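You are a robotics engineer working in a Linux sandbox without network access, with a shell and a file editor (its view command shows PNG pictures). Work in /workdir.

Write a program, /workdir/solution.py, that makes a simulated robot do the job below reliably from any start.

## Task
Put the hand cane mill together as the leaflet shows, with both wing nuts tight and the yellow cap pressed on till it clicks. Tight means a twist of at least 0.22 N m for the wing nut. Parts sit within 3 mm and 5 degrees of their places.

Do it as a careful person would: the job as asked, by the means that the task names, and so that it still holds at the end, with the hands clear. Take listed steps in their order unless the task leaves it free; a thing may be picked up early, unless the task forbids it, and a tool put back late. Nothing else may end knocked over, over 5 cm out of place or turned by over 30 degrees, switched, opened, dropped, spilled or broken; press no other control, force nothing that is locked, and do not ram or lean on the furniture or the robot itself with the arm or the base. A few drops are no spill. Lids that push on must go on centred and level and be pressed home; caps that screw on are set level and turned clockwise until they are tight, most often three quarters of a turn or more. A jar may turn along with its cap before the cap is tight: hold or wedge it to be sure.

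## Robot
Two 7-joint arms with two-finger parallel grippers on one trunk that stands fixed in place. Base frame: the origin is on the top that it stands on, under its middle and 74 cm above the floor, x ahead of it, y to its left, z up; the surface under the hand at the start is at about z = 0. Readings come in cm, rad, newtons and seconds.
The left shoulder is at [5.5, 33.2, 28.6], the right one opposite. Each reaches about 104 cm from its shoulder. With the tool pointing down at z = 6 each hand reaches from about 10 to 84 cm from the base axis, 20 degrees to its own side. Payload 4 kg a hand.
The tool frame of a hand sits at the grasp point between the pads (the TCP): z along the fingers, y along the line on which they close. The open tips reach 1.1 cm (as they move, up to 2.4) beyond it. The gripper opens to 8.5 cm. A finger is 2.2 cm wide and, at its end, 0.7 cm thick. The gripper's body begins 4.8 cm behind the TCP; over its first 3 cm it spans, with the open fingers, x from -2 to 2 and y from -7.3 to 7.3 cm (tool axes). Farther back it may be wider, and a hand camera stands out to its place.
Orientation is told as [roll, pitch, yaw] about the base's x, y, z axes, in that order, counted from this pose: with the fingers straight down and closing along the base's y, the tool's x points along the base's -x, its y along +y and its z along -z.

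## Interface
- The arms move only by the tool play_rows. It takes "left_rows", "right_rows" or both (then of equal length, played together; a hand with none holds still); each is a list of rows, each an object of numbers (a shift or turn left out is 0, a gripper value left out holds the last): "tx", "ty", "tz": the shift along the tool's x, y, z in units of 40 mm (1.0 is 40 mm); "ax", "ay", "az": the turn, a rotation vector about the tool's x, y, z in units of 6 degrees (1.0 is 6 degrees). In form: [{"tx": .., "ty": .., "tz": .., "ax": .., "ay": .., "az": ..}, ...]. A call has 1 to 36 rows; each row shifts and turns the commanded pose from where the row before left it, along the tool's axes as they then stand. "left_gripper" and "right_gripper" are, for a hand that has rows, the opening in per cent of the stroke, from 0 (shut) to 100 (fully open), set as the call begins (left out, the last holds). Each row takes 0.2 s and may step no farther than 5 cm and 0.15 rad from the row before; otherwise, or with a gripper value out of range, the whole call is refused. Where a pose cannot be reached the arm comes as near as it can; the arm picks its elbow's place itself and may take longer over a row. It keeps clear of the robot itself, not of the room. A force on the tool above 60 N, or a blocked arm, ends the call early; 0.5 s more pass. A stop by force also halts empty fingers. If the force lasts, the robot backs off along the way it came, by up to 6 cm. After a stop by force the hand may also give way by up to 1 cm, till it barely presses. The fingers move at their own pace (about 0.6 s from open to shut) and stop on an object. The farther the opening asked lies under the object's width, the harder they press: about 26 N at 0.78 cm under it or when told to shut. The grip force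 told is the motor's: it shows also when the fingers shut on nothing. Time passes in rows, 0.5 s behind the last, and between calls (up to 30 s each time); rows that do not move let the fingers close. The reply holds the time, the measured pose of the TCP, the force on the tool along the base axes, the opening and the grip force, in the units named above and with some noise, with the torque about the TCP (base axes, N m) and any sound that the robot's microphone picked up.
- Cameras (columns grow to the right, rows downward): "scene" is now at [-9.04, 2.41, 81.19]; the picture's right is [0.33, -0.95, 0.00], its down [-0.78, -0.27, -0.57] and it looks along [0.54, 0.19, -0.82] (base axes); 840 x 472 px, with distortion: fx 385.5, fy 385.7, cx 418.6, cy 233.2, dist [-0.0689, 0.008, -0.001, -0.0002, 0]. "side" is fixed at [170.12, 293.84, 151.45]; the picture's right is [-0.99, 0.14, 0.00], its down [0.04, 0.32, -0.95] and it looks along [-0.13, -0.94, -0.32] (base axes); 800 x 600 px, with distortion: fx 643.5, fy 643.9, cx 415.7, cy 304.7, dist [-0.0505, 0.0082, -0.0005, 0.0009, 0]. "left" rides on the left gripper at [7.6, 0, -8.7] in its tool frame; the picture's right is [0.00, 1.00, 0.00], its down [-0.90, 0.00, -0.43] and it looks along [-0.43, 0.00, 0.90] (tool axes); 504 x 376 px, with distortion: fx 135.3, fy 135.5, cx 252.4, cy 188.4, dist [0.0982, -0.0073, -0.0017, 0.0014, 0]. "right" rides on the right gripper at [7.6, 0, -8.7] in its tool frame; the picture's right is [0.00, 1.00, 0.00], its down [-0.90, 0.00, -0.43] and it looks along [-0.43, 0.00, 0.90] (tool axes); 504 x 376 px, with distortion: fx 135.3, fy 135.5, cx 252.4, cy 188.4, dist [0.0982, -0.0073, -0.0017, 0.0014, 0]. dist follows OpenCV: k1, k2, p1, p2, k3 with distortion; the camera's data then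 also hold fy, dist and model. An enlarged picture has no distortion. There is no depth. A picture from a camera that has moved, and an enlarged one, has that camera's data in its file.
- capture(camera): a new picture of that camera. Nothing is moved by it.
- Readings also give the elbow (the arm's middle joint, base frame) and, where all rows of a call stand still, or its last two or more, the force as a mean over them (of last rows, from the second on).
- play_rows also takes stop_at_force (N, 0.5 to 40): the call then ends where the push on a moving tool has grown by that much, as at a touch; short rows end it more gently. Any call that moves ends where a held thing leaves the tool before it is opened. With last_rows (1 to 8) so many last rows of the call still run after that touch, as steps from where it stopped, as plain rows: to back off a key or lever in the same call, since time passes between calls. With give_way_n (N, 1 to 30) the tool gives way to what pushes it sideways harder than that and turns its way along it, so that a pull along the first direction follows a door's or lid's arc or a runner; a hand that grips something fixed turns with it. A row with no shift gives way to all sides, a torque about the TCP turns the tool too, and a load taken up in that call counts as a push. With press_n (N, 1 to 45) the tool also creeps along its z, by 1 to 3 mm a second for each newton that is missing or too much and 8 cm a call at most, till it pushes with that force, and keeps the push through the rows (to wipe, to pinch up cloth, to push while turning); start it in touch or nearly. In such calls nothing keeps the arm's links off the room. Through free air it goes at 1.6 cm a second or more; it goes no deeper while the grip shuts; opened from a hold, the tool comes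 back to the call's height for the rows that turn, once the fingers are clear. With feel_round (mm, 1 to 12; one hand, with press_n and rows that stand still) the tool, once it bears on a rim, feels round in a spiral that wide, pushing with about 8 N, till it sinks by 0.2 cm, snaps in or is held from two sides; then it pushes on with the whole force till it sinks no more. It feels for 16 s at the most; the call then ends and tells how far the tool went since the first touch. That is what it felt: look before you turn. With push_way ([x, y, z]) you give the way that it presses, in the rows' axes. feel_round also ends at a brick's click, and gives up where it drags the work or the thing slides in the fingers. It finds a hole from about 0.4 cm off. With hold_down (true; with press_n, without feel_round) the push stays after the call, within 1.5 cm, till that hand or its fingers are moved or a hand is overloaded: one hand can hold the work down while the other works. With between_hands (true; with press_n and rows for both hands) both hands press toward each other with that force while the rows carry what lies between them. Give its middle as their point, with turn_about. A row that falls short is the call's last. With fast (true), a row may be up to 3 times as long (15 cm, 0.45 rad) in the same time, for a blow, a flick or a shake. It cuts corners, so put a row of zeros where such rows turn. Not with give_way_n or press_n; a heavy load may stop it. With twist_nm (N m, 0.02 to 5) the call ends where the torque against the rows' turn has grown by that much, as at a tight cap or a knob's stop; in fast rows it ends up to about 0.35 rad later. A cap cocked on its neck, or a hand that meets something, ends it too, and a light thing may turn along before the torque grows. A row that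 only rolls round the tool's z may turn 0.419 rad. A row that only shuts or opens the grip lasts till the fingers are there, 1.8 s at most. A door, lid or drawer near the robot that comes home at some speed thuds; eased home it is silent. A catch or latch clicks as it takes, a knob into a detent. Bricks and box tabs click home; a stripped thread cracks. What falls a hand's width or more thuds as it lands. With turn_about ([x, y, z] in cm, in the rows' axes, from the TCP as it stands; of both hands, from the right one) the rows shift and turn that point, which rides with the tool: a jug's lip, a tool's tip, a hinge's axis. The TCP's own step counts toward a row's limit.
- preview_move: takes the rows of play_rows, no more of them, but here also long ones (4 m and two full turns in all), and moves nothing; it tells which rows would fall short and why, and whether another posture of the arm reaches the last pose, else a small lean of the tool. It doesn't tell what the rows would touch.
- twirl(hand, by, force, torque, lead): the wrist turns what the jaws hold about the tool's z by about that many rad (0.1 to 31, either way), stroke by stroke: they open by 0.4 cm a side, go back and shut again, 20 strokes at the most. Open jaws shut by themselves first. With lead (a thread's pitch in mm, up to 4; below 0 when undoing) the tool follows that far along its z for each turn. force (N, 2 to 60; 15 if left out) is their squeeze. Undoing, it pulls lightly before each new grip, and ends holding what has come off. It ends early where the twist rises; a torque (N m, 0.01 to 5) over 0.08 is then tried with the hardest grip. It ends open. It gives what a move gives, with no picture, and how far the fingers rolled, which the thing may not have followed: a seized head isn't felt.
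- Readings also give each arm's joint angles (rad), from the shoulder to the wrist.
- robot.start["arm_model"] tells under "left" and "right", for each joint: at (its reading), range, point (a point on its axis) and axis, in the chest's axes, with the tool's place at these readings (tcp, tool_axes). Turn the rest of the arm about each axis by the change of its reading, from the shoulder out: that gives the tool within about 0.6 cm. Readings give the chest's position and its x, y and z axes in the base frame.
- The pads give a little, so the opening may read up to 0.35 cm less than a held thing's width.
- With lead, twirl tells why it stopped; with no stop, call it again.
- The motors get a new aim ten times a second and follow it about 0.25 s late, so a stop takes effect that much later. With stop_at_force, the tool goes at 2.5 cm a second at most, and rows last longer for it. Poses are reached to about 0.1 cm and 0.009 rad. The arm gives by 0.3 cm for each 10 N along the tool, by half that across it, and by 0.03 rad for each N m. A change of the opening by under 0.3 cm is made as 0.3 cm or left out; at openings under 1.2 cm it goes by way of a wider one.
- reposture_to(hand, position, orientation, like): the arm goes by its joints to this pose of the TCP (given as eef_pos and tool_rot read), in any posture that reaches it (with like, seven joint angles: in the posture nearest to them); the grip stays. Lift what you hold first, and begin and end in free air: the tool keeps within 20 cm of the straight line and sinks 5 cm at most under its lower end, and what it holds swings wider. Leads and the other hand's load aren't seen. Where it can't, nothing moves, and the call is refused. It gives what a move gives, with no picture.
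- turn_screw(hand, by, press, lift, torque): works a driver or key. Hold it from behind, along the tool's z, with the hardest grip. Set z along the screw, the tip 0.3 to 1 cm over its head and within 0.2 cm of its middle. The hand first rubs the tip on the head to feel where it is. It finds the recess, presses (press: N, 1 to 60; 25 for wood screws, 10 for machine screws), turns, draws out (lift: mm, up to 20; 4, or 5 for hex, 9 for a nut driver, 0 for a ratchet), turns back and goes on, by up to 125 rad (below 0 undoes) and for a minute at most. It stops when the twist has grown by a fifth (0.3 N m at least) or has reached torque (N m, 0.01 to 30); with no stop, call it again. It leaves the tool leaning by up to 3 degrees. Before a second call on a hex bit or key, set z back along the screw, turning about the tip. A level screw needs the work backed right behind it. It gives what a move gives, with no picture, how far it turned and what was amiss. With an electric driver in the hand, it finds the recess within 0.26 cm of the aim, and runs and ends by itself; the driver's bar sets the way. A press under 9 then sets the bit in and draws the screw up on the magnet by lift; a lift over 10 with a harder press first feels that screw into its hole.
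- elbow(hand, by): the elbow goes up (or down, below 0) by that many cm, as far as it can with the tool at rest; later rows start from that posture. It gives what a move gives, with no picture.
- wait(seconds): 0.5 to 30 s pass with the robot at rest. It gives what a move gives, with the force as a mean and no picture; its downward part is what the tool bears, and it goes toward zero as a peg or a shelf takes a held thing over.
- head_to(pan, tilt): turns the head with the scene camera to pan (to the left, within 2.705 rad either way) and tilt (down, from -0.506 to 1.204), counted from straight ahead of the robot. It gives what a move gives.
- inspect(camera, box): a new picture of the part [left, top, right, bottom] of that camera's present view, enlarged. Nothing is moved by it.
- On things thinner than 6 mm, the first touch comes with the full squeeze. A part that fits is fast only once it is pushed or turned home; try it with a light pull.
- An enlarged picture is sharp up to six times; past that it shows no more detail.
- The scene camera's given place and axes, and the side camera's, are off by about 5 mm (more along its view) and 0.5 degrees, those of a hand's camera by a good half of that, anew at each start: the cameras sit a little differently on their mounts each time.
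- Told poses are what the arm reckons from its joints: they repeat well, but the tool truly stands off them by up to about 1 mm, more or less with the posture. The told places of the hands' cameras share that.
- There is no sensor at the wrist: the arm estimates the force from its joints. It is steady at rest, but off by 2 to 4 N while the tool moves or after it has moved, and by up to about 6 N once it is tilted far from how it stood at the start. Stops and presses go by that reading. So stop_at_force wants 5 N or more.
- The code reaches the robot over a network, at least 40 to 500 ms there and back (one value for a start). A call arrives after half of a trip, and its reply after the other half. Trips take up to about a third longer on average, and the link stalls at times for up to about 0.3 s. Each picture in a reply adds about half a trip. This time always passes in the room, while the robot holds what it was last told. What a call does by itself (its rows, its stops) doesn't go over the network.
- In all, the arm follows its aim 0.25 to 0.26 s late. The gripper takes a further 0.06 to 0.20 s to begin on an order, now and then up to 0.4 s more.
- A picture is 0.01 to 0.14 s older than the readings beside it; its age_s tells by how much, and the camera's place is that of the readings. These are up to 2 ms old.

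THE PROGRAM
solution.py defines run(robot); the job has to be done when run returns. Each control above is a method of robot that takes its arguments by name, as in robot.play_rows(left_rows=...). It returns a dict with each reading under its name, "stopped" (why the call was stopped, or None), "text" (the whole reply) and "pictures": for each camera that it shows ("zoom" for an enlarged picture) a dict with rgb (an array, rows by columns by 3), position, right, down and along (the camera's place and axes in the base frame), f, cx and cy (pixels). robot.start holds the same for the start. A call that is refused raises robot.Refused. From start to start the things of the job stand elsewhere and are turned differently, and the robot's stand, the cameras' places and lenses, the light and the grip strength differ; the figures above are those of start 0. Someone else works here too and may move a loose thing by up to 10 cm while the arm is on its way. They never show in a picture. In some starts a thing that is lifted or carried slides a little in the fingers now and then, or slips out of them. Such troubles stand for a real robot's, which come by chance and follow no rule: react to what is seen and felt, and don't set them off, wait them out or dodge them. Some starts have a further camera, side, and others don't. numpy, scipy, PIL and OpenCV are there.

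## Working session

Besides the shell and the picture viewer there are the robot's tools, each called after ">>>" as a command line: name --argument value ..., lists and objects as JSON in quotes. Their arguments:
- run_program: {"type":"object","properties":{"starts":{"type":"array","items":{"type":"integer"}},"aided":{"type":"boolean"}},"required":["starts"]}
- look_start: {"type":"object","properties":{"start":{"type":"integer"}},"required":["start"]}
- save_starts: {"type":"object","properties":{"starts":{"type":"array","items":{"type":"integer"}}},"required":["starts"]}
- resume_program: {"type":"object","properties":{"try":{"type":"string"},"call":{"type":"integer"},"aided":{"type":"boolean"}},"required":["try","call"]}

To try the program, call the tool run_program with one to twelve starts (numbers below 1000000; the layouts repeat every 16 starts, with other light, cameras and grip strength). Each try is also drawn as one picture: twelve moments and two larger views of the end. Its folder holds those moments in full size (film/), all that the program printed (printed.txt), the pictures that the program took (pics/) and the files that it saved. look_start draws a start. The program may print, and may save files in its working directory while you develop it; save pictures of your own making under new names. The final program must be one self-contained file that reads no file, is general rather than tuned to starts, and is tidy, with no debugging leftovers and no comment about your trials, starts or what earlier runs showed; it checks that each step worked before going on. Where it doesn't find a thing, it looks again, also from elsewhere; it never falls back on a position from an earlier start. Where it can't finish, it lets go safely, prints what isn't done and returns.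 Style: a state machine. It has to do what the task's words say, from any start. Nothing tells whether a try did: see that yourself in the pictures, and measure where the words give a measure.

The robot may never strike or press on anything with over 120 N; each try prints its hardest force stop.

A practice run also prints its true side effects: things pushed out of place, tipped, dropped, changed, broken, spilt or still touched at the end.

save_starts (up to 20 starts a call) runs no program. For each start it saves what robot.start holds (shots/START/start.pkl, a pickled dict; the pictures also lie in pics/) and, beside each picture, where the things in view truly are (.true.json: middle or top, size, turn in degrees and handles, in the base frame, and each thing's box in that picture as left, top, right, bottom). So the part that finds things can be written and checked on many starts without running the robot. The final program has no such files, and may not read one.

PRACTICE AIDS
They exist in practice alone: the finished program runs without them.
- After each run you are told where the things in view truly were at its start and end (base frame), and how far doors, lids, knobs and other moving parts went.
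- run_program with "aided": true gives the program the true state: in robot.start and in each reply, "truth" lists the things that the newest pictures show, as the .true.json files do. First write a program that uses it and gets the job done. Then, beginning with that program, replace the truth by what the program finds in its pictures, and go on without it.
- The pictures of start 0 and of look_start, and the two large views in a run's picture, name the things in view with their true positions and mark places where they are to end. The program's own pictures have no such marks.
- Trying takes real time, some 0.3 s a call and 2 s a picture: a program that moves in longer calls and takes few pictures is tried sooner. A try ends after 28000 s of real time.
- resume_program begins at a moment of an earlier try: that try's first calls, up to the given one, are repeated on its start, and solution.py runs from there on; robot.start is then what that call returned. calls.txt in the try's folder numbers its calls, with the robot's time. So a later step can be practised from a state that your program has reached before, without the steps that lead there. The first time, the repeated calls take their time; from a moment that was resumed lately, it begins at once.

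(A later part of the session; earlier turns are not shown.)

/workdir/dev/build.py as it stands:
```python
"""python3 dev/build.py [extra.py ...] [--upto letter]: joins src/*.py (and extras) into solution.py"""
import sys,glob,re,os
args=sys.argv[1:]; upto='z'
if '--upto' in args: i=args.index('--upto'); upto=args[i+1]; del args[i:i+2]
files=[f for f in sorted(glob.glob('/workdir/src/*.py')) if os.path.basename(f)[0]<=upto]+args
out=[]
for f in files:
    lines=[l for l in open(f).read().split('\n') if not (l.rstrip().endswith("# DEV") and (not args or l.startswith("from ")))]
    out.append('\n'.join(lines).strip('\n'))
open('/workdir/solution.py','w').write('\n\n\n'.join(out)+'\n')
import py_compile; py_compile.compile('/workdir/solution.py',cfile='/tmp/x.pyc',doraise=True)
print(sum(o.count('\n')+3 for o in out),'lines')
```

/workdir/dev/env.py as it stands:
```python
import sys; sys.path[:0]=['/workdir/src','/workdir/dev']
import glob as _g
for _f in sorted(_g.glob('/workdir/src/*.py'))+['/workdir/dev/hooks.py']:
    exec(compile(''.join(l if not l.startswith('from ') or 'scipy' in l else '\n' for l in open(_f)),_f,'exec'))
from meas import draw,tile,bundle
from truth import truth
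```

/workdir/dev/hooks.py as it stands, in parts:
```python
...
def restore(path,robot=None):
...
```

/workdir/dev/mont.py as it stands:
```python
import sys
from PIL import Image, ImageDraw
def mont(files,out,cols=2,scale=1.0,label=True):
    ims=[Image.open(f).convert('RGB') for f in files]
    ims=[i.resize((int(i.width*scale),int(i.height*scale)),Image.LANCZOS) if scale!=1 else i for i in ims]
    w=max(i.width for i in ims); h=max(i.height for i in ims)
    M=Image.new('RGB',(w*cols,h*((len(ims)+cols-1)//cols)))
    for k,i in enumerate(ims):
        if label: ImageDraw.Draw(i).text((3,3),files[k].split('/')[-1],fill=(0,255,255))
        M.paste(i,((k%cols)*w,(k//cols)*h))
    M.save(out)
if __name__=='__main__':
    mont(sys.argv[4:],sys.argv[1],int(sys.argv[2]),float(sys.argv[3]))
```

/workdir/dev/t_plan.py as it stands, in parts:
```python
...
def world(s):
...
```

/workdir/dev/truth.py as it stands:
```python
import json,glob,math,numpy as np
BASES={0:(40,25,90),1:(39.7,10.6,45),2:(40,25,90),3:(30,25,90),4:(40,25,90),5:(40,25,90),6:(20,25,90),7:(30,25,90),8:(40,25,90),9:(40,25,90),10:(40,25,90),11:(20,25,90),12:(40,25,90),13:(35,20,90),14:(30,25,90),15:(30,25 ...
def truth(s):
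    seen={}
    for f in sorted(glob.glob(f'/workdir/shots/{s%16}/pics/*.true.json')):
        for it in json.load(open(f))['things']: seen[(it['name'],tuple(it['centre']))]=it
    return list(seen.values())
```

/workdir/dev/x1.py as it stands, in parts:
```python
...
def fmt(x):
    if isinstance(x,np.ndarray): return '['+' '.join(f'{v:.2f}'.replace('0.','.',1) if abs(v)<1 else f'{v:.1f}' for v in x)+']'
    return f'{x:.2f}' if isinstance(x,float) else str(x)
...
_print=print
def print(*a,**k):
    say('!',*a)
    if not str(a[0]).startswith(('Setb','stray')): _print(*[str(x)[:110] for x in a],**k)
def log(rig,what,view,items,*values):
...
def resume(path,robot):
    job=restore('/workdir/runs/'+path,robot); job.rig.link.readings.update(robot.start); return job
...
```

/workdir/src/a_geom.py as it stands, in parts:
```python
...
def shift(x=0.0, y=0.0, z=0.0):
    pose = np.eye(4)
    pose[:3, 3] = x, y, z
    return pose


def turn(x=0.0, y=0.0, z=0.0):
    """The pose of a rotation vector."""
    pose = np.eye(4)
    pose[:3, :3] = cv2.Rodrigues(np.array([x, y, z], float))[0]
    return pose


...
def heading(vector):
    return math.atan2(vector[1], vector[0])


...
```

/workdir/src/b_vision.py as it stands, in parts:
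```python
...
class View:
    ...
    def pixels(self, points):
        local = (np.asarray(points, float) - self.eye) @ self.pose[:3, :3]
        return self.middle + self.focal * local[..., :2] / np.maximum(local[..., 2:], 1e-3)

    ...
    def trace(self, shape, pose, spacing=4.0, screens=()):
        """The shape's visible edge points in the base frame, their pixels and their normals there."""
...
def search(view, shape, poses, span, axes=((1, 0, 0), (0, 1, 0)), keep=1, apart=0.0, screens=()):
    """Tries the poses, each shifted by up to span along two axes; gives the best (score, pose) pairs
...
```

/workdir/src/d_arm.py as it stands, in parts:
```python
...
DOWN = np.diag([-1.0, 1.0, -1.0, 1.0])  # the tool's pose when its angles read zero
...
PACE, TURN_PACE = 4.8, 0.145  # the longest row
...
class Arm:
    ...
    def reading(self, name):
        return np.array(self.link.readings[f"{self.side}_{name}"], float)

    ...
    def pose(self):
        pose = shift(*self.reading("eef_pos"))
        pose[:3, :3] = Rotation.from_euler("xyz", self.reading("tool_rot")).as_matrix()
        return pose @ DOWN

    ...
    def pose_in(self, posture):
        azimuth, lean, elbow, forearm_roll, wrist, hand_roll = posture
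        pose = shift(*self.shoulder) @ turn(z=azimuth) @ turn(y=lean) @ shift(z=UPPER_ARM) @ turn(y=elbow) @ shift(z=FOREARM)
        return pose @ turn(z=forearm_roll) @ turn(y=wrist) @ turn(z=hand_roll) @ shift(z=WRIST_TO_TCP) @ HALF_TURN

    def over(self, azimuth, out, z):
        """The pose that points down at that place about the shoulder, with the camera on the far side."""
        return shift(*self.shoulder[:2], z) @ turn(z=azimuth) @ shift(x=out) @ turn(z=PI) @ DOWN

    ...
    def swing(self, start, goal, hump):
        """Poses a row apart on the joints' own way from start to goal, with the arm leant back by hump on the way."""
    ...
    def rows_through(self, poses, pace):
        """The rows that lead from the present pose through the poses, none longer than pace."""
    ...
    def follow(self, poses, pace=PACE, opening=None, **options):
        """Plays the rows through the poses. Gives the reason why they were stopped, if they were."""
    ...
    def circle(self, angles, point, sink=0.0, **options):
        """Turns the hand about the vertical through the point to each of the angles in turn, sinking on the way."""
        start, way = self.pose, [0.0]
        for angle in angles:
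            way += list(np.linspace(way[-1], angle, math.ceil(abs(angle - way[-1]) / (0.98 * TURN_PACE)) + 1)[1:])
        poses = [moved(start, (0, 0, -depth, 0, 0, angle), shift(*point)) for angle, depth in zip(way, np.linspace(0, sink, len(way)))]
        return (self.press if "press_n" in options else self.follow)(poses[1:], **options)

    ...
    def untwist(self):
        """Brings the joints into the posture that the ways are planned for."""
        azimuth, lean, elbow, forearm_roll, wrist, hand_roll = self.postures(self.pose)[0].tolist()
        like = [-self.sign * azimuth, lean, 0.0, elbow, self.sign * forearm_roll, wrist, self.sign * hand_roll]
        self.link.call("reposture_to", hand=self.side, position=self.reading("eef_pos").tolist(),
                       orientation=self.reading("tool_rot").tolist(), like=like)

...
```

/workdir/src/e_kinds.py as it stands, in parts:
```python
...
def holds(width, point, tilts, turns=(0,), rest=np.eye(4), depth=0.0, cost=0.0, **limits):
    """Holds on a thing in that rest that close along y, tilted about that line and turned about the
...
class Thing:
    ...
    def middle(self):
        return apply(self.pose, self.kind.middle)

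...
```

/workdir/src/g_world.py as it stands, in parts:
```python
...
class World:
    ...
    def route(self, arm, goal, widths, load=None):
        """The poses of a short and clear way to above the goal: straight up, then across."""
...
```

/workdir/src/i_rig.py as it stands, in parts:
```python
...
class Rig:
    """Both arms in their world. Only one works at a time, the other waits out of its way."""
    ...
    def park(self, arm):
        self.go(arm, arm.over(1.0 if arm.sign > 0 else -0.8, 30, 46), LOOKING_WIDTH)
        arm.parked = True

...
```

View /workdir/runs/039_start22/film.png

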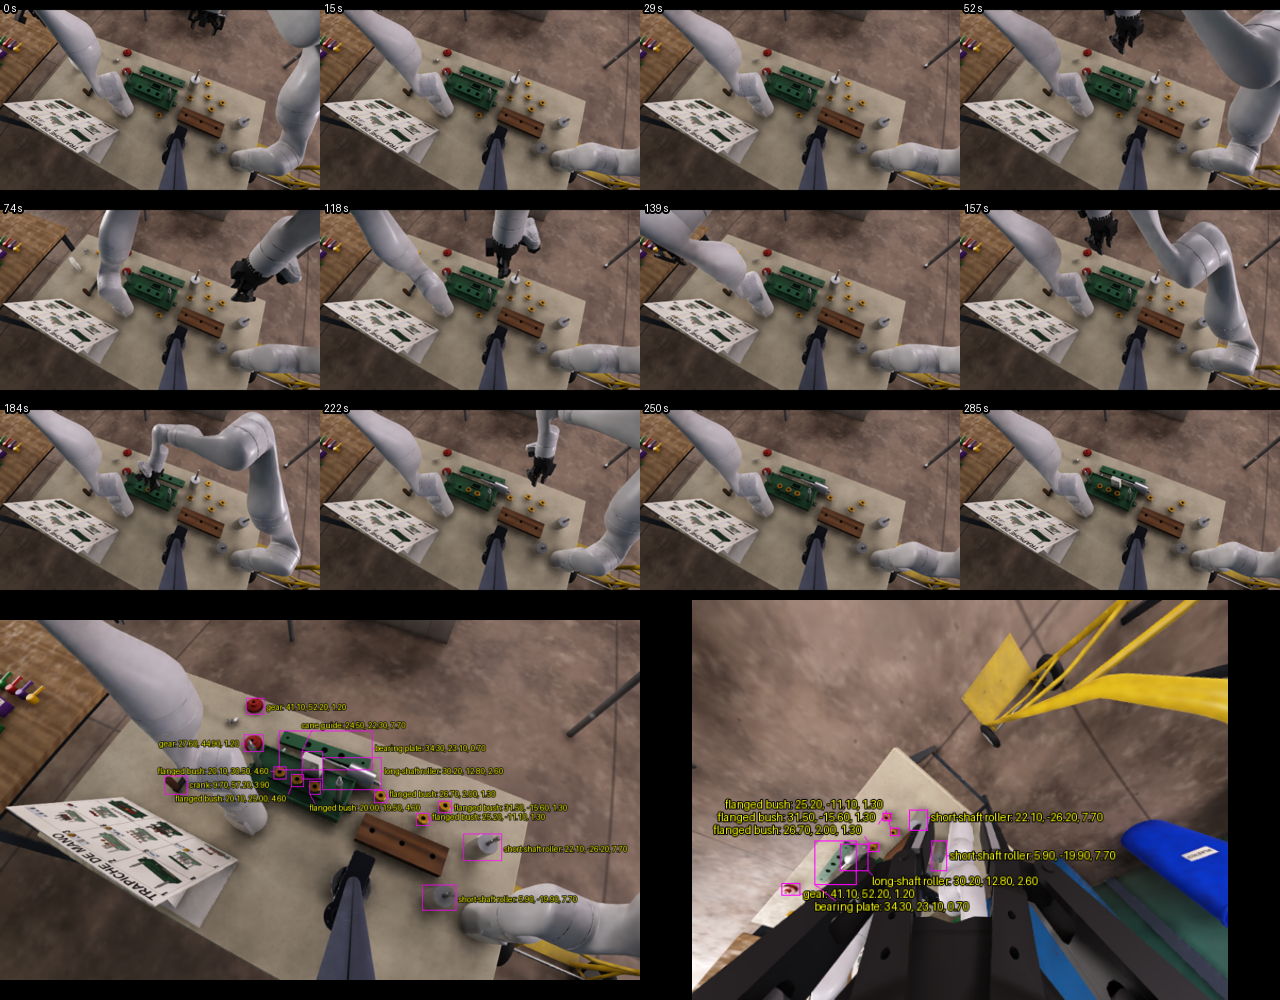

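```bash
cd /workdir && cat > dev/t_pool.py <<'E'
exec(open('/workdir/dev/env.py').read())
things,views,pool=restore(sys.argv[1])
for t in things: print(t.kind.name,fmt(t.middle),t.rest,round(t.score,2),end='; ')
print()
for x,y in zip(sys.argv[2::2],sys.argv[3::2]):
    p=np.array([float(x),float(y)])
    print([(t.kind.name,fmt(t.middle),t.rest,round(t.score,2)) for t in sorted(pool,key=lambda t:-t.score) if np.linalg.norm(t.middle[:2]-p)<6][:6])
    ims=[]
    for v in views:
        q=np.array([*p,4.0]); px=v.pixels(q)
        if v.holds(px,-10):
            im=v.rgb.copy()
            for t in things:
                for u,w in v.trace(*t.body,4.0)[1]: cv2.circle(im,(int(u),int(w)),0,(255,0,255),-1)
            ims.append(im)
    for k,im in enumerate(ims[:3]): cv2.imwrite(f'/tmp/pool_{x}_{k}.png',im[...,::-1])
E
rm -f /tmp/pool_*; python3 dev/t_pool.py runs/039_start22/065_views.pkl 34.4 3.3 -4.6 42.4; python3 dev/mont.py /tmp/m.png 3 0.9 /tmp/pool_*.png
cat > dev/e7.py <<'E'
def run(robot):
    rig=Rig(robot); L,R=rig.arms; rig.world.top=np.zeros((3,2))
    for a in rig.arms: rig.park(a)
    def pv(arm,poses):
        r=robot.preview_move(**{arm.side+'_rows':arm.rows_through(poses,PACE)[:36]}); _print(r['text'][:420])
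    g=R.pose_in([1.33,0.83,0.46,0,1.86,-1.72]); g=shift(20.5,26.4,30)@turn(z=heading(-g[:3,0]))@DOWN
    R.follow(rig.world.route(R,g,[4.0])); _print(R.pose[:3,3],R.reading('joint angles'),R.reading('elbow'),L.reading('elbow'),L.pose[:3,3])
    for dz in (-28,8): pv(R,[shift(z=dz)@R.pose])
    R.follow([shift(z=-12)@R.pose]);  _print(R.pose[:3,3],R.reading('joint angles'),R.reading('elbow'))
    for dz in (-10,12): pv(R,[shift(z=dz)@R.pose])
E
python3 dev/build.py dev/hooks.py dev/x1.py dev/e7.py
```

```text
1990 linesTraceback (most recent call last):
  File "/workdir/dev/t_pool.py", line 3, in <module>
    for t in things: print(t.kind.name,fmt(t.middle),t.rest,round(t.score,2),end='; ')
                                       ^^^
NameError: name 'fmt' is not defined. Did you mean: 'fit'?
Traceback (most recent call last):
  File "/workdir/dev/mont.py", line 13, in <module>
    mont(sys.argv[4:],sys.argv[1],int(sys.argv[2]),float(sys.argv[3]))
    ~~~~^^^^^^^^^^^^^^^^^^^^^^^^^^^^^^^^^^^^^^^^^^^^^^^^^^^^^^^^^^^^^^
  File "/workdir/dev/mont.py", line 4, in mont
    ims=[Image.open(f).convert('RGB') for f in files]
         ~~~~~~~~~~^^^
FileNotFoundError: [Errno 2] No such file or directory: '/tmp/pool_*.png'
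```

View /tmp/m.png

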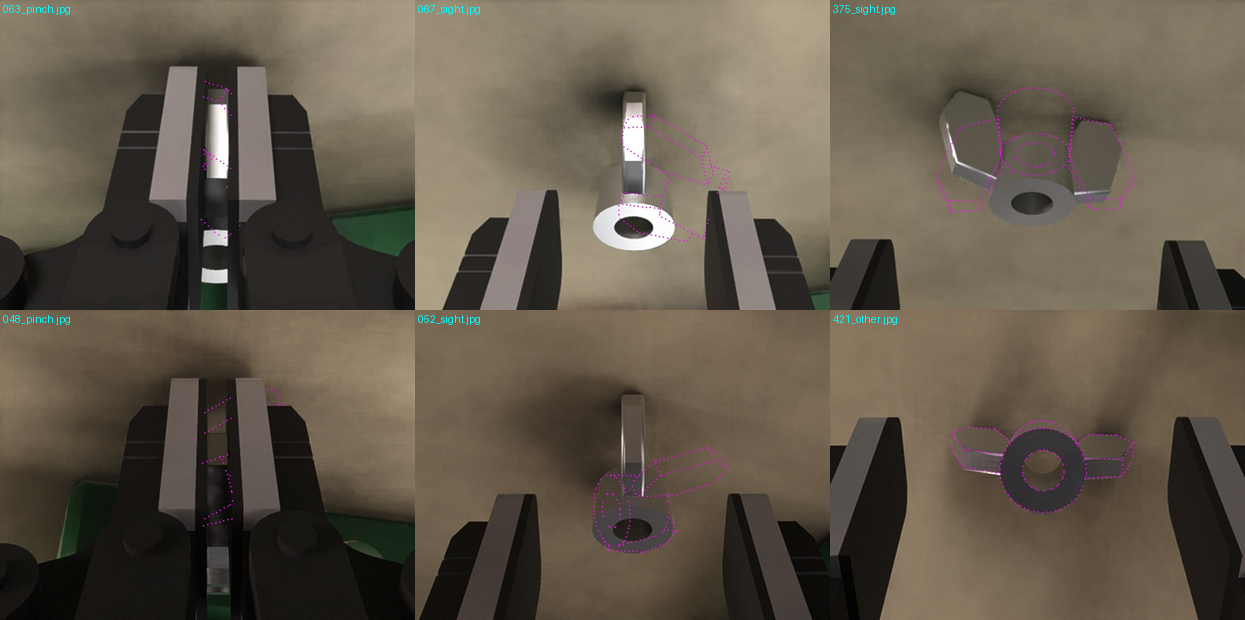

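>>> run_program --starts '[23]'

```text
start 23: the program ran to its end; ended at 24 s after 10 calls; force stops 0; side effects: none; picture: runs/040_start23/film.png
truly, at the start (base frame, cm): flanged bush middle [39.8, 5.1, 1.3], turned 81.0 degrees; flanged bush middle [39.1, -2.1, 1.3], turned -174.0 degrees; flanged bush middle [50.9, -10.4, 1.3], turned -167.0 degrees; flanged bush middle [18.2, 11.8, 1.3], turned -176.0 degrees; flanged bush middle [45.4, 14.0, 1.3], turned -89.0 degrees; flanged bush middle [8.2, 8.7, 1.3], turned -26.0 degrees; short-shaft roller middle [47.9, 5.2, 7.7], turned -144.0 degrees; gear middle [20.6, 26.4, 1.2], turned -95.0 degrees; long-shaft roller middle [41.1, -8.8, 9.4], turned 83.0 degrees; gear middle [40.2, 55.9, 1.2], turned 179.0 degrees; short-shaft roller middle [35.4, -20.3, 7.7], turned -88.0 degrees; gear middle [26.9, 43.9, 1.2], turned -58.0 degrees; bearing plate middle [45.8, 34.8, 0.7], turned 68.0 degrees; crank middle [44.8, 72.9, 3.9], turned 72.0 degrees; cane guide middle [29.3, 69.1, 4.5], turned -78.0 degrees; wing nut middle [33.5, 79.3, 0.7], turned 24.0 degrees
truly, at the end (base frame, cm): flanged bush middle [39.8, 5.1, 1.3], turned 81.0 degrees; flanged bush middle [39.1, -2.1, 1.3], turned -174.0 degrees; flanged bush middle [50.9, -10.4, 1.3], turned -167.0 degrees; flanged bush middle [18.2, 11.8, 1.3], turned -176.0 degrees; flanged bush middle [45.4, 14.0, 1.3], turned -89.0 degrees; flanged bush middle [8.2, 8.7, 1.3], turned -26.0 degrees; short-shaft roller middle [47.9, 5.2, 7.7], turned -144.0 degrees; gear middle [20.6, 26.4, 1.2], turned -95.0 degrees; long-shaft roller middle [41.1, -8.8, 9.4], turned 83.0 degrees; gear middle [40.2, 55.9, 1.2], turned 179.0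 degrees; short-shaft roller middle [35.4, -20.3, 7.7], turned -88.0 degrees; gear middle [26.9, 43.9, 1.2], turned -58.0 degrees; bearing plate middle [45.8, 34.8, 0.7], turned 68.0 degrees; crank middle [44.8, 72.9, 3.9], turned 72.0 degrees; cane guide middle [29.3, 69.1, 4.5], turned -78.0 degrees; wing nut middle [33.5, 79.3, 0.7], turned 24.0 degrees
[20.98 26.54 30.35] [ 1.32  0.79  0.01  0.68 -0.01  1.67  1.73] [13.89 -4.09 58.09] [ 4.69 33.   70.6 ] [22.23 58.27 45.98]
every row is in reach
every row is in reach
[21.1  26.6  18.37] [ 1.33  0.82  0.03  1.   -0.02  1.31  1.74] [13.9  -3.19 57.2 ]
every row is in reach
every row is in reach
```

```bash
cd /workdir && cat dev/env.py; echo "exec(open('/workdir/dev/x1.py').read().split('_out=[]')[0])" >> dev/env.py; rm -f /tmp/pool_*; python3 dev/t_pool.py runs/039_start22/065_views.pkl 34.4 3.3 -4.6 42.4; ls runs/039_start23/film; python3 dev/mont.py /tmp/m.png 3 0.85 /tmp/pool_*.png; python3 dev/mont.py /tmp/m2.png 2 0.8 $(ls runs/039_start23/film/1[01]*); grep -n "elbow\|twisted" runs/039_start23/log.txt | head -8 | cut -c1-150
```

```text
import sys; sys.path[:0]=['/workdir/src','/workdir/dev']
import glob as _g
for _f in sorted(_g.glob('/workdir/src/*.py'))+['/workdir/dev/hooks.py']:
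    exec(compile(''.join(l if not l.startswith('from ') or 'scipy' in l else '\n' for l in open(_f)),_f,'exec'))
from meas import draw,tile,bundle
from truth import truth
base [20.8 24.9 2.5] 0 1.0; rack [16.0 -8.0 2.5] 0 0.86; leaflet [-12.6 50.0 13.5] 0 1.0; plate [33.8 22.9 .70] 0 0.94; cane guide [17.1 75.8 4.5] 0 0.9; bush [10.0 13.9 1.5] 0 0.86; short roller [5.8 -19.8 7.7] 0 0.84; bush [31.4 -15.6 1.5] 0 0.83; bush [40.0 -4.6 1.5] 0 0.83; cap [32.8 70.4 1.1] 1 0.74; bush [31.6 -7.2 1.5] 0 0.82; short roller [21.9 -26.1 7.7] 0 0.82; bush [25.2 -11.1 1.5] 0 0.81; bush [26.7 2.0 1.5] 0 0.78; wing nut [32.5 55.7 .68] 1 0.78; crank [10.7 57.2 1.4] 0 0.72; gear [40.9 52.1 1.2] 0 0.68; wing nut [30.5 79.3 .68] 1 0.68; gear [16.0 48.9 1.2] 0 0.63; gear [27.6 44.8 1.2] 0 0.6; long roller [-4.6 42.4 2.6] 1 0.41; 
[('short roller', '[34.3 3.2 7.7]', 0, np.float64(0.7))]
[('long roller', '[-4.6 42.4 2.6]', 1, np.float64(0.41)), ('long roller', '[-4.6 43.9 2.6]', 1, np.float64(0.39)), ('long roller', '[-4.6 41.7 2.6]', 1, 0.0)]
00_0s.png
01_35s.png
02_65s.png
03_153s.png
04_221s.png
05_289s.png
06_404s.png
07_499s.png
08_685s.png
09_943s.png
10_1047s.png
11_1186s.png
125:286 elbow 4.2 [41.9  26.99 49.58] [ 0.18  1.05 -0.24  1.13 -0.78  1.61  2.24]
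149:385 elbow 6.8 [22.11 10.   59.9 ] [ 0.98  0.72  0.38  1.36 -0.3   1.13 -1.35]
159:402 elbow 6.0 [44.31 24.01 43.5 ] [ 0.24  1.21 -0.1   1.1  -0.86  1.59  2.39]
168:419 elbow 4.5 [ 4.29 26.28 70.1 ] [ 2.07  0.15  2.47  2.16 -0.12  1.1  -1.64]
178:493 elbow 4.7 [22.11 42.69 66.19] [-0.51  0.46  0.45  1.55 -0.45  1.44 -0.69]
198:527 twisted right [1.2 .84 -.40 .97 .30 1.4 1.6] [20.6 26.3 19.9]
199:529 untwisted [1.3 .85 -.03 .35 .03 1.9 1.7] [20.5 26.3 36.6]
204:533 twisted right [1.6 .87 .74 1.00 -.55 1.4 2.0] [20.5 26.4 20.0]
```

View /tmp/m.png

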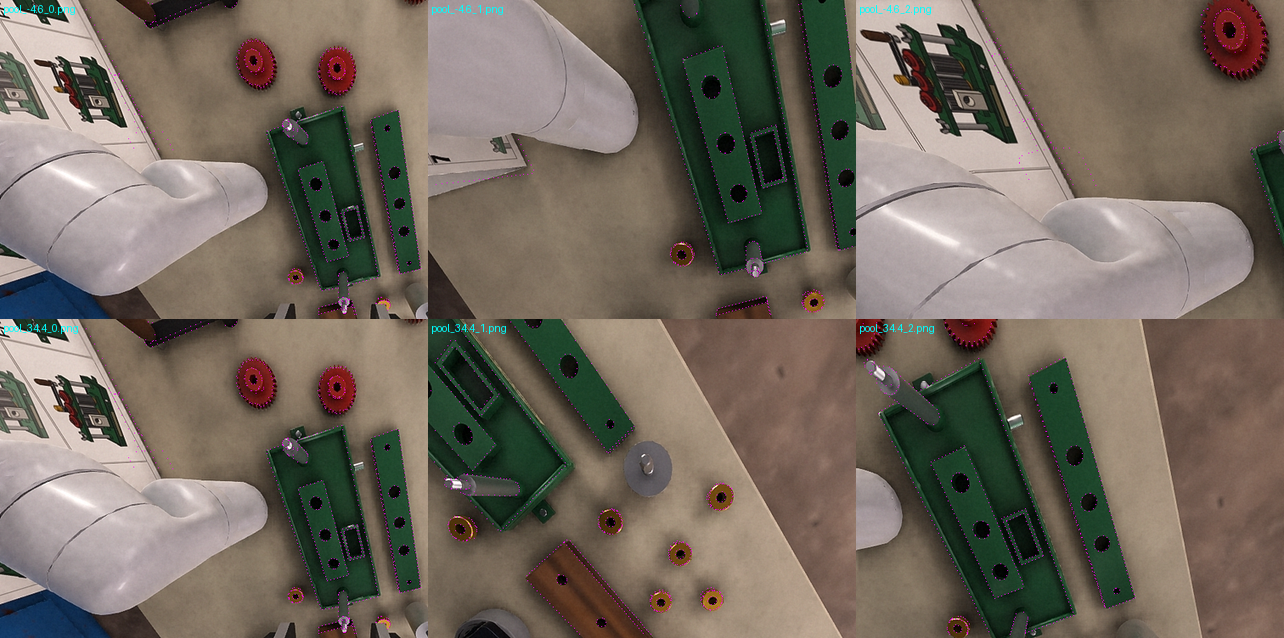

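View /tmp/m2.png

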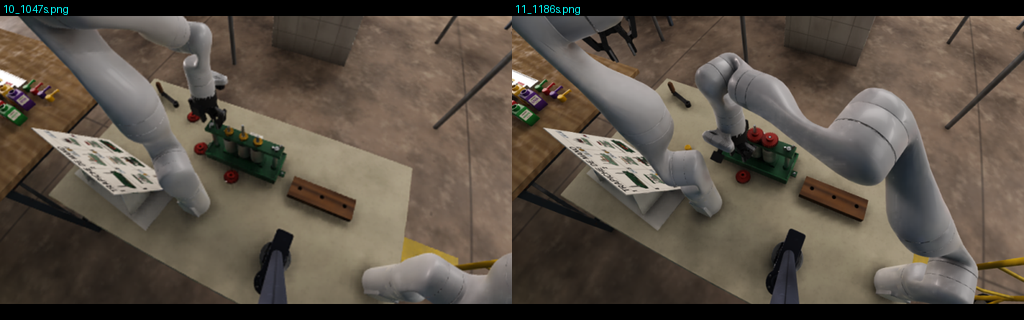

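```bash
cd /workdir && cat > dev/e7.py <<'E'
def run(robot):
    job=resume('039_start23/job531.pkl',robot); rig=job.rig; L,R=rig.arms
    def pv(arm,poses):
        r=robot.preview_move(**{arm.side+'_rows':arm.rows_through(poses,PACE)[:36]}); _print(r['text'][:420])
    def st(): _print(R.pose[:3,3],R.pose[:3,0],R.reading('joint angles'),L.reading('joint angles'),L.reading('elbow'))
    st(); pv(R,[shift(z=30)@R.pose])
    R.follow([shift(z=30)@R.pose]*2); st(); _print([l[:300] for l in rig.link.readings['text'].splitlines() if ':' not in l[:26]])
    pv(R,[shift(z=10)@R.pose])
    L.untwist(); st(); pv(R,[shift(z=10)@R.pose])
    for az in (0.4,1.6,2.2):
        L.follow(L.swing(L.pose,L.over(az,30,46),0)); st(); pv(R,[shift(z=10)@R.pose])
E
python3 dev/build.py dev/hooks.py dev/x1.py dev/e7.py
```

```text
1991 lines
```

>>> resume_program --try "039_start23" --call 542

```text
start 23: the program crashed; ended at 1159 s after 4 calls; force stops 0; side effects: trapiche gear1 is still touched; picture: runs/041_start23/film.png
truly, at the start (base frame, cm): flanged bush middle [39.8, 5.1, 1.3], turned 81.0 degrees; flanged bush middle [39.1, -2.1, 1.3], turned -174.0 degrees; flanged bush middle [50.9, -10.4, 1.3], turned -167.0 degrees; flanged bush middle [18.2, 11.8, 1.3], turned -176.0 degrees; flanged bush middle [45.4, 14.0, 1.3], turned -89.0 degrees; flanged bush middle [8.2, 8.7, 1.3], turned -26.0 degrees; short-shaft roller middle [47.9, 5.2, 7.7], turned -144.0 degrees; gear middle [20.6, 26.4, 1.2], turned -95.0 degrees; long-shaft roller middle [41.1, -8.8, 9.4], turned 83.0 degrees; gear middle [40.2, 55.9, 1.2], turned 179.0 degrees; short-shaft roller middle [35.4, -20.3, 7.7], turned -88.0 degrees; gear middle [26.9, 43.9, 1.2], turned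 -58.0 degrees; bearing plate middle [45.8, 34.8, 0.7], turned 68.0 degrees; crank middle [44.8, 72.9, 3.9], turned 72.0 degrees; cane guide middle [29.3, 69.1, 4.5], turned -78.0 degrees; wing nut middle [33.5, 79.3, 0.7], turned 24.0 degrees
truly, at the end (base frame, cm): flanged bush middle [30.0, 24.9, 15.6], turned -23.0 degrees; flanged bush middle [30.0, 30.5, 4.6], turned 9.0 degrees; flanged bush middle [30.0, 25.0, 4.6], turned 180.0 degrees; flanged bush middle [30.1, 19.5, 15.6], turned -130.0 degrees; flanged bush middle [30.0, 19.5, 4.6], turned 158.0 degrees; short-shaft roller middle [30.1, 19.5, 11.5], turned -45.0 degrees; gear middle [20.6, 26.4, 16.0], turned -95.0 degrees; long-shaft roller middle [30.0, 24.9, 13.2], turned 114.0 degrees; gear middle [30.0, 24.9, 18.0], turned 60.0 degrees; short-shaft roller middle [29.9, 30.5, 11.5], turned -55.0 degrees; gear middle [30.1, 19.5, 18.0], turned 126.0 degrees; bearing plate middle [30.1, 24.9, 14.9], turned -90.0 degrees; crank middle [44.8, 72.9, 3.9], turned 72.0 degrees; cane guide middle [34.5, 22.2, 7.7], turned 90.0 degrees; wing nut middle [30.0, 37.5, 16.8], turned -175.0 degrees; wing nut middle [30.0, 12.5, 16.8], turned 126.0 degrees
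[20.63 26.44  6.89] [-1.    0.09 -0.  ] [ 1.43  0.94  0.22  1.16 -0.2   1.06  1.85] [-0.52 -0.03  0.47  1.4   0.01  1.77 -0.01] [ 4.79 32.99 70.59]
right hand would fall short: row 3, 4, 5, 6, 7 (row 3: the arm would meet the other arm; short by 1.2 cm and 0.0 rad; another posture of the arm reaches the last pose)
[20.63 26.38 18.47] [-1.    0.09 -0.  ] [ 1.43  0.83  0.24  1.   -0.17  1.33  1.82] [-0.52 -0.03  0.47  1.4   0.01  1.77 -0.01] [ 4.79 32.99 70.59]
['right hand out of reach, approached as far as the arm can: row 3 (row 3: the arm would meet the other arm; short by 1.2 cm and 0.0 rad)', "right joints allow a turn about the tool's z of: [0.0, -1.396]"]
every row is in reach
Traceback (most recent call last):
  File "solution.py", line 1987, in run
    L.untwist(); st(); pv(R,[shift(z=10)@R.pose])
    ~~~~~~~~~^^
  File "solution.py", line 686, in untwist
    self.link.call("reposture_to", hand=self.side, position=self.reading("eef_pos").tolist(),
    ~~~~~~~~~~~~~~^^^^^^^^^^^^^^^^^^^^^^^^^^^^^^^^^^^^^^^^^^^^^^^^^^^^^^^^^^^^^^^^^^^^^^^^^^^
  File "solution.py", line 1937, in _counted
    r=_call(self,control,**kw)
  File "solution.py", line 557, in call
    reply = getattr(self.robot, control)(**arguments)
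Refused: it found no way there; nothing moved
```

```bash
cd /workdir && sed -n '/CHOOSE 12 /,$p' runs/039_start18/log.txt | cut -c1-150 | grep -v ' line \| down ' | head -60
```

```text
397 CHOOSE 12 wing nut 11.04 ('wing nut', '[50.0 53.2 .68]', 'left', False, 0, 1, 1) 833.10
402 sight 0.71 [-.04 -.04 .00 .00 .00 .59]
406 check 0.72 [.03 .00 -.08 -1.3 2.0 .48] 4.20 -0.50
407 * 857.2 stopped in row 19 (left hand): the held thing left the tool; the commanded pose is now the measured one
! Setback: the left arm was stopped in row 19 (left hand): the held thing left the tool; the commanded pose is now the measured one
413 seek 0.00 [52.4 -7.4 .00] []
413 CHOOSE 12 wing nut 11.01 ('wing nut', '[55.3 -3.5 .68]', 'left', False, 0, 1, 1) 867.50
416 sight 0.61 [-.06 .17 .00 -.00 .00 -.53]
416 other 0.74 None [-.11 .15 .17 -1.2 2.7 -1.6]
420 check 0.75 [.08 .01 -.13 .13 2.0 .82] 4.20 -0.50
423 check 0.73 [.00 -.00 .00 .00 .20 .18] 4.20 -1.00
426 lower False 0.14
429 sight 0.64 [.07 .06 .00 -.00 .00 1.3]
429 CHOOSE 12 wing nut 7.01 ('wing nut', '[53.3 -6.5 .68]', 'left', False, 47, 1, 0) 895.70
432 sight 0.60 [-.15 -.18 .00 -.00 .00 -.58]
432 other 0.60 1 [-.15 -.18 -.00 .00 -.00 -.59]
436 check 0.58 [.07 -.02 -.14 -.13 -.52 .20] 4.20 -1.00
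438 elbow 6.5 [18.41 -6.6  35.8 ] [ 1.28  1.39  0.32  0.84  0.72  1.49 -2.21]
440 check 0.64 [.03 -.00 -.02 -.42 .26 -.11] 4.20 0.80
442 lower False 0.07
445 sight 0.62 [-.01 -.04 .00 -.00 .00 .16]
445 CHOOSE 12 wing nut 0.30 ('wing nut', '[53.1 -6.6 1.3]', 'left', False, 0, 0, None) 929.50
448 sight 0.59 [-.00 .01 -.00 -.00 .00 .38]
448 other 0.59 0 [-.00 .01 -.00 .00 -.00 .37]
452 check 0.55 [.02 -.02 -.12 3.0 -1.1 -2.2] 4.16 0.10
456 check 0.52 [.03 -.01 -.09 3.3 -.64 -4.2] 4.12 -1.50
456 aim 0.68 [-.08 -.14 -.06 .00 -.00 .14]
458 lower True 1.57
459 feel it sank and bears again, or is held from two  [.31 .27 .91 .47 -1.5 -.02]
460 check 0.30 [-.11 -.06 .02 1.0 -8.7 .63] 3.99 1.00
461 lower True 0.89
467 stroke None 3.14 0.75 1.60 [-.30 .03 -.21] [-12.4 -1.0 2.3]
! Setback: the wing nut does not get tight
565 seek 0.00 [39.8 37.8 .00] ['wing nut']
568 seek 0.00 [51.0 48.0 .00] ['wing nut']
571 seek 0.00 [27.0 48.0 -.00] ['wing nut']
574 seek 0.00 [51.0 25.0 .00] ['wing nut']
579 seek 0.00 [27.0 25.0 -.00] ['wing nut']
584 seek 0.00 [51.0 71.0 .00] ['wing nut']
587 seek 0.00 [27.0 71.0 .00] ['wing nut']
590 seek 0.00 [51.1 2.0 .00] ['wing nut']
593 seek 0.00 [27.1 2.0 -.00] ['wing nut']
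598 seek 0.00 [51.1 -21.0 -.00] ['wing nut']
603 seek 0.00 [27.1 -21.0 -.00] ['wing nut']
606 seek 0.55 [39.8 37.8 .00] ['wing nut']
609 seek 0.55 [51.0 48.0 .00] ['wing nut']
612 seek 0.55 [27.0 48.0 -.00] ['wing nut']
615 seek 0.55 [51.0 25.0 .00] ['wing nut']
620 seek 0.55 [27.0 25.0 -.00] ['wing nut']
625 seek 0.55 [51.0 71.0 .00] ['wing nut']
628 seek 0.55 [27.0 71.0 .00] ['wing nut']
631 seek 0.55 [51.1 2.0 .00] ['wing nut']
634 seek 0.55 [27.1 2.0 -.00] ['wing nut']
637 seek 0.55 [51.1 -21.0 -.00] ['wing nut']
640 seek 0.55 [27.1 -21.0 -.00] ['wing nut']
640 CHOOSE 12 wing nut inf None 1409.70
! Not fitted: wing nut, gear, gear, gear, crank, cap
```

```bash
cd /workdir/runs/039_start18 && python3 ../../dev/mont.py /tmp/m.png 3 0.56 448_sight.jpg 452_check.jpg 456_check.jpg 460_check.jpg $(ls 3[0-9][0-9]_check.jpg | tail -1) pics/$(ls pics | grep png | grep -A1 '^460' | tail -1); sed -n '/CHOOSE 11 /,/CHOOSE 12 /p' log.txt | cut -c1-150 | tail -12; grep -n "^[45][0-9][0-9] \*" log.txt | head
```

```text
320 sight 0.65 [-.00 .03 -.00 .00 -.00 .36]
321 down [-.03 -.03 .07 .57 .14 .30]
324 check 0.62 [-.02 -.01 .01 -.14 .04 .05] 4.20 -0.30
327 check 0.66 [-.06 -.01 .09 -.14 .93 -.24] 4.20 0.30
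327 aim 0.77 [-.02 -.04 .10 .00 -.00 .43]
328 line 1 [.00 -.02 -.03 .28 .68 .05]
329 lower False 0.53
335 stroke None 3.15 0.75 1.64 [-.05 -.02 -.07] [.60 -.30 .90]
390 stroke stopped in row 18 (right hand): the torque grew by the amoun 2.30 6.12 1.55 [-.04 -.00 -.09] [-.70 .70 .00]
394 stroke stopped in row 2 (right hand): the torque grew by the amount 0.07 6.13 1.55 [-.03 .03 -.02] [-.50 .70 1.1]
397 sits 0.71 [-.01 .04 -.01 -2.7 -.18 37.2]
397 CHOOSE 12 wing nut 11.04 ('wing nut', '[50.0 53.2 .68]', 'left', False, 0, 1, 1) 833.10
164:407 * 857.2 stopped in row 19 (left hand): the held thing left the tool; the commanded pose is now the measured one
```

View /tmp/m.png

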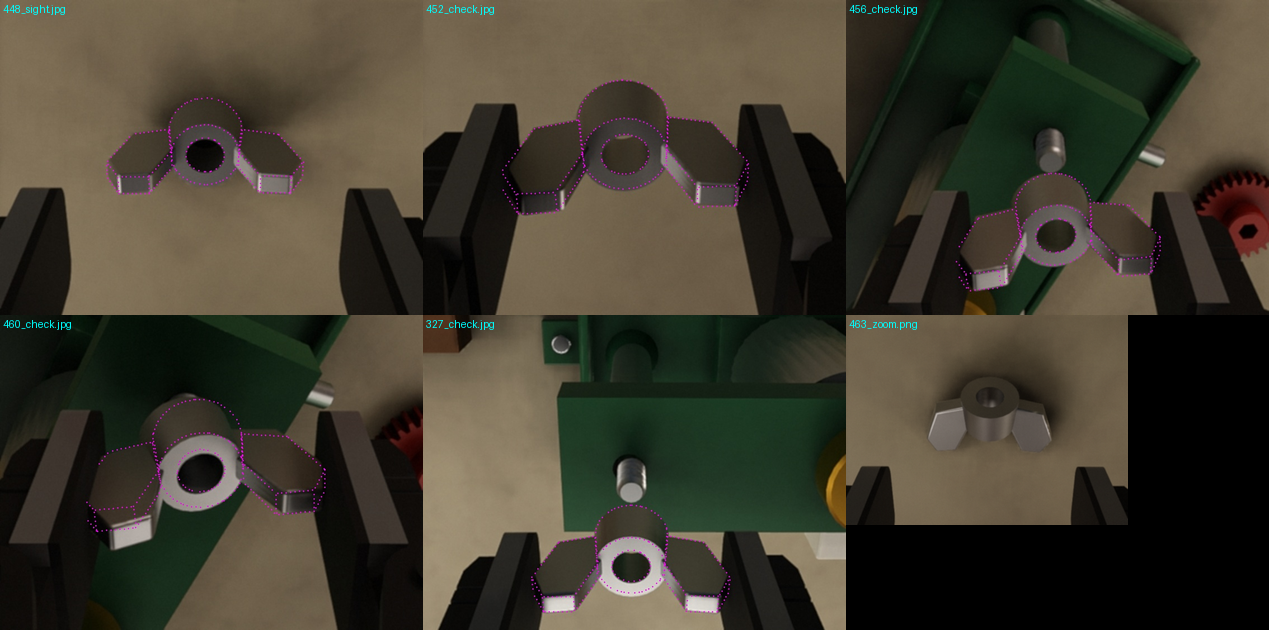

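```bash
cd /workdir/runs/039_start17 && sed -n '/^7[23][0-9] /,/^75[0-9] /p' log.txt | cut -c1-130 | tail -22; sed -n '/^17[0-9] /p;/^18[0-9] /p;/^19[0-4] /p' log.txt | cut -c1-130| grep -v ' line \| down '; python3 ../../dev/mont.py /tmp/m.png 3 0.56 $(ls 7[34][0-9]_sits.jpg 73[0-9]_check.jpg 834_sits.jpg | tail -3)
```

```text
721 check 0.53 [.01 -.02 .15 -.12 2.9 1.4] 2.27 -2.40
721 aim 0.55 [.17 -.10 .03 .00 -.00 -.08]
725 line 3 [.36 .09 .31 -1.6 -6.8 1.4]
726 lower True 4.20
727 feel it sank and bears again, or is held from two  [1.2 .46 2.2 -.56 -7.5 .92]
728 check 0.46 [-.16 -.02 .22 .94 -6.2 .50] 2.27 -0.10
729 lower True 1.83
730 wiggle None [1.6 .62 1.3 4.1 -12.7 1.7]
731 check 0.44 [-.12 -.06 .39 .73 -1.5 3.5] 2.27 1.60
732 lower True 0.91
733 feel None [2.1 .48 .82 2.7 -12.2 -3.9]
734 check 0.41 [-.19 .01 .55 -.47 -6.2 3.0] 2.27 6.10
735 lower True 0.23
737 * 1625.3 heard: thud
738 sits 0.50 [.01 -.09 .29 -2.3 -2.3 38.5]
738 CHOOSE 17 cap 0.30 ('cap', '[72.9 30.6 1.1]', 'left', False, 0, 0, None) 1625.30
741 sight 0.80 [-.02 .11 .00 .00 -.00 -.00]
742 down [-.00 -.11 .03 -.50 -.49 -.34]
745 check 0.80 [-.07 -.07 .08 .01 -2.0 .16] 2.48 0.90
748 check 0.80 [.03 -.00 -.03 -.07 .32 .33] 2.48 0.60
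748 aim 0.48 [.04 .03 .05 .00 .00 .59]
751 line 3 [.01 .05 .02 .34 .44 .21]
170 sits 0.83 [-.01 .01 -.03 .25 -.24 1.6]
170 CHOOSE 5 short roller 0.29 ('short roller', '[16.9 18.7 7.7]', 'right', False, 20, 0, None) 365.50
175 sight 0.73 [.10 .03 .00 -.00 -.00 .00]
175 longness short roller -102.88
178 * 388.0 stopped in row 4 (right hand): the held thing left the tool; the commanded pose is now the measured one
181 seek 0.00 [17.0 18.7 .00] []
181 CHOOSE 5 short roller 0.29 ('short roller', '[17.0 18.6 7.7]', 'right', False, 20, 0, None) 393.40
184 sight 0.86 [-.07 .09 .00 .00 .00 .00]
184 longness short roller -31.95
188 check 0.90 [.04 .01 -.06 -.32 -.33 -1.0] 1.00 -5.00
191 * 416.7 stopped in row 6 (right hand): the force on the tool passed its limit at 60 N (the readings are from after the stop); 
194 check 0.91 [.12 .02 .06 .23 -9.8 1.1] 1.00 -5.70
194 aim 0.95 [.07 -.03 -.02 .00 -.00 -.07]
```

View /tmp/m.png

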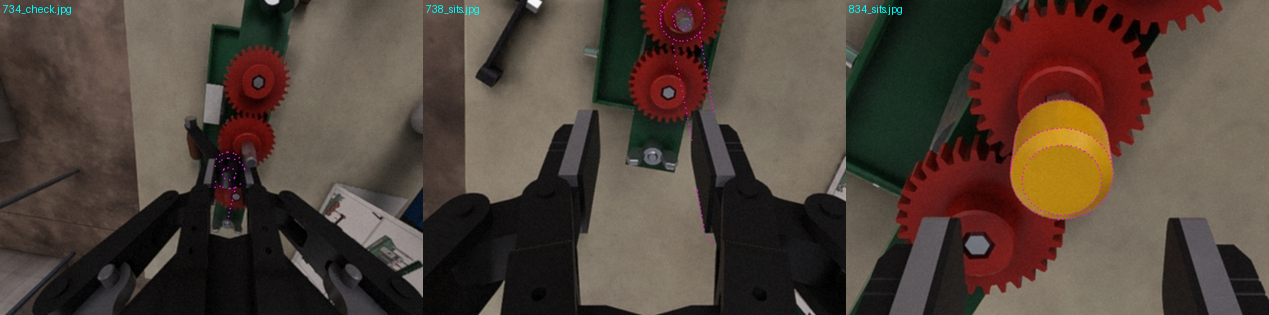

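```bash
cd /workdir && cat > dev/stat.py <<'E'
import sys,glob,re,collections,numpy as np
S=collections.defaultdict(lambda:collections.defaultdict(list))
for n in sys.argv[1:]:
  for d in glob.glob(f'/workdir/runs/{n}*'):
    k=None
    for l in open(d+'/log.txt'):
        w=l.split()
        if len(w)>2 and w[1]=='CHOOSE':
            m=re.search(r"\('([a-z ]+)'",l); k=m.group(1) if m else None; s=int(w[2])
            if k=='bush' and s>5: k='bush top'
        elif len(w)>2 and w[1] in('sits','check','aim','sight') and k: S[k][w[1]].append(float(w[2]))
for k,v in S.items(): print(f'{k:13s}',' | '.join(f"{a} "+' '.join(f'{x:.2f}'[1:] for x in (*sorted(b)[:3],np.median(b))) for a,b in v.items()))
E
python3 dev/stat.py 038 039; sed -n '/CHOOSE 15 /,$p' runs/039_start21/log.txt | grep -A2 "twisted\|strayed" | cut -c1-170 | head -9
```

```text
wing nut      sight .17 .17 .18 .65 | check .30 .52 .52 .65 | aim .68 .68 .70 .75 | sits .68 .69 .70 .71
bush          sight .01 .81 .82 .88 | check .78 .82 .82 .88 | aim .68 .74 .77 .89 | sits .90 .91 .92 .94
cane guide    sight .61 .65 .74 .86 | check .61 .62 .66 .96 | aim .75 .77 .77 .79 | sits .93 .94 .97 .97
long roller   sight .55 .60 .69 .70 | check .65 .71 .75 .80 | aim .76 .79 .80 .82 | sits .71 .77 .78 .80
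short roller  sight .55 .55 .56 .76 | check .63 .64 .67 .82 | aim .41 .44 .61 .81 | sits .74 .75 .75 .82
plate         sight .87 .92 .93 .96 | check .75 .75 .77 .86 | aim .00 .00 .56 .75 | sits .32 .82 .84 .86
bush top      sight .66 .70 .73 .87 | check .68 .70 .71 .87 | aim .58 .62 .63 .74 | sits .75 .84 .85 .93
gear          sight .85 .88 .88 .90 | check .77 .79 .80 .84 | aim .67 .70 .72 .75 | sits .83 .86 .87 .90
crank         sight .37 .88 .90 .90 | check .35 .37 .41 .50 | aim .55 .62 .65 .65 | sits .50 .56 .64 .56
cap           sight .80 .81 .83 .82 | check .78 .80 .80 .82 | aim .43 .44 .45 .46 | sits .89 .92 .91
! strayed [-55.38 -54.91  -0.77] [ 0.38 -0.04  1.72] [ 0.18  1.06 -0.04  0.07  0.33  1.99  1.11] [ 1.36  1.27  0.26 -0.35  1.6  -1.6 ]
621 twisted right [.18 1.1 -.04 .07 .33 2.0 1.1] [71.8 -28.8 33.1]
623 untwisted [.18 1.1 -.04 .07 .33 2.0 1.1] [71.7 -28.8 33.0]
! strayed [-49.19 -46.48 -15.51] [0.31 0.   1.5 ] [ 0.43  0.79  0.35  0.27 -0.01  2.04  1.21] [ 1.36  1.26  0.31 -0.35  1.56 -1.59]
! Setback: the right arm did not get there
624 CHOOSE 15 gear 7.01 ('gear', '[31.8 34.9 1.2]', 'right', False, 20, 0, 0) 1318.70
! strayed [-46.74 -41.85 -18.74] [0.26 0.01 1.36] [0.53 0.7  0.19 0.44 0.14 1.94 1.22] [ 1.36  1.27  0.37 -0.35  1.5  -1.57]
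626 twisted right [.53 .70 .19 .44 .14 1.9 1.2] [60.2 -13.2 43.6]
628 untwisted [.50 .71 .05 .44 .24 1.9 1.2] [60.2 -13.3 43.6]
```

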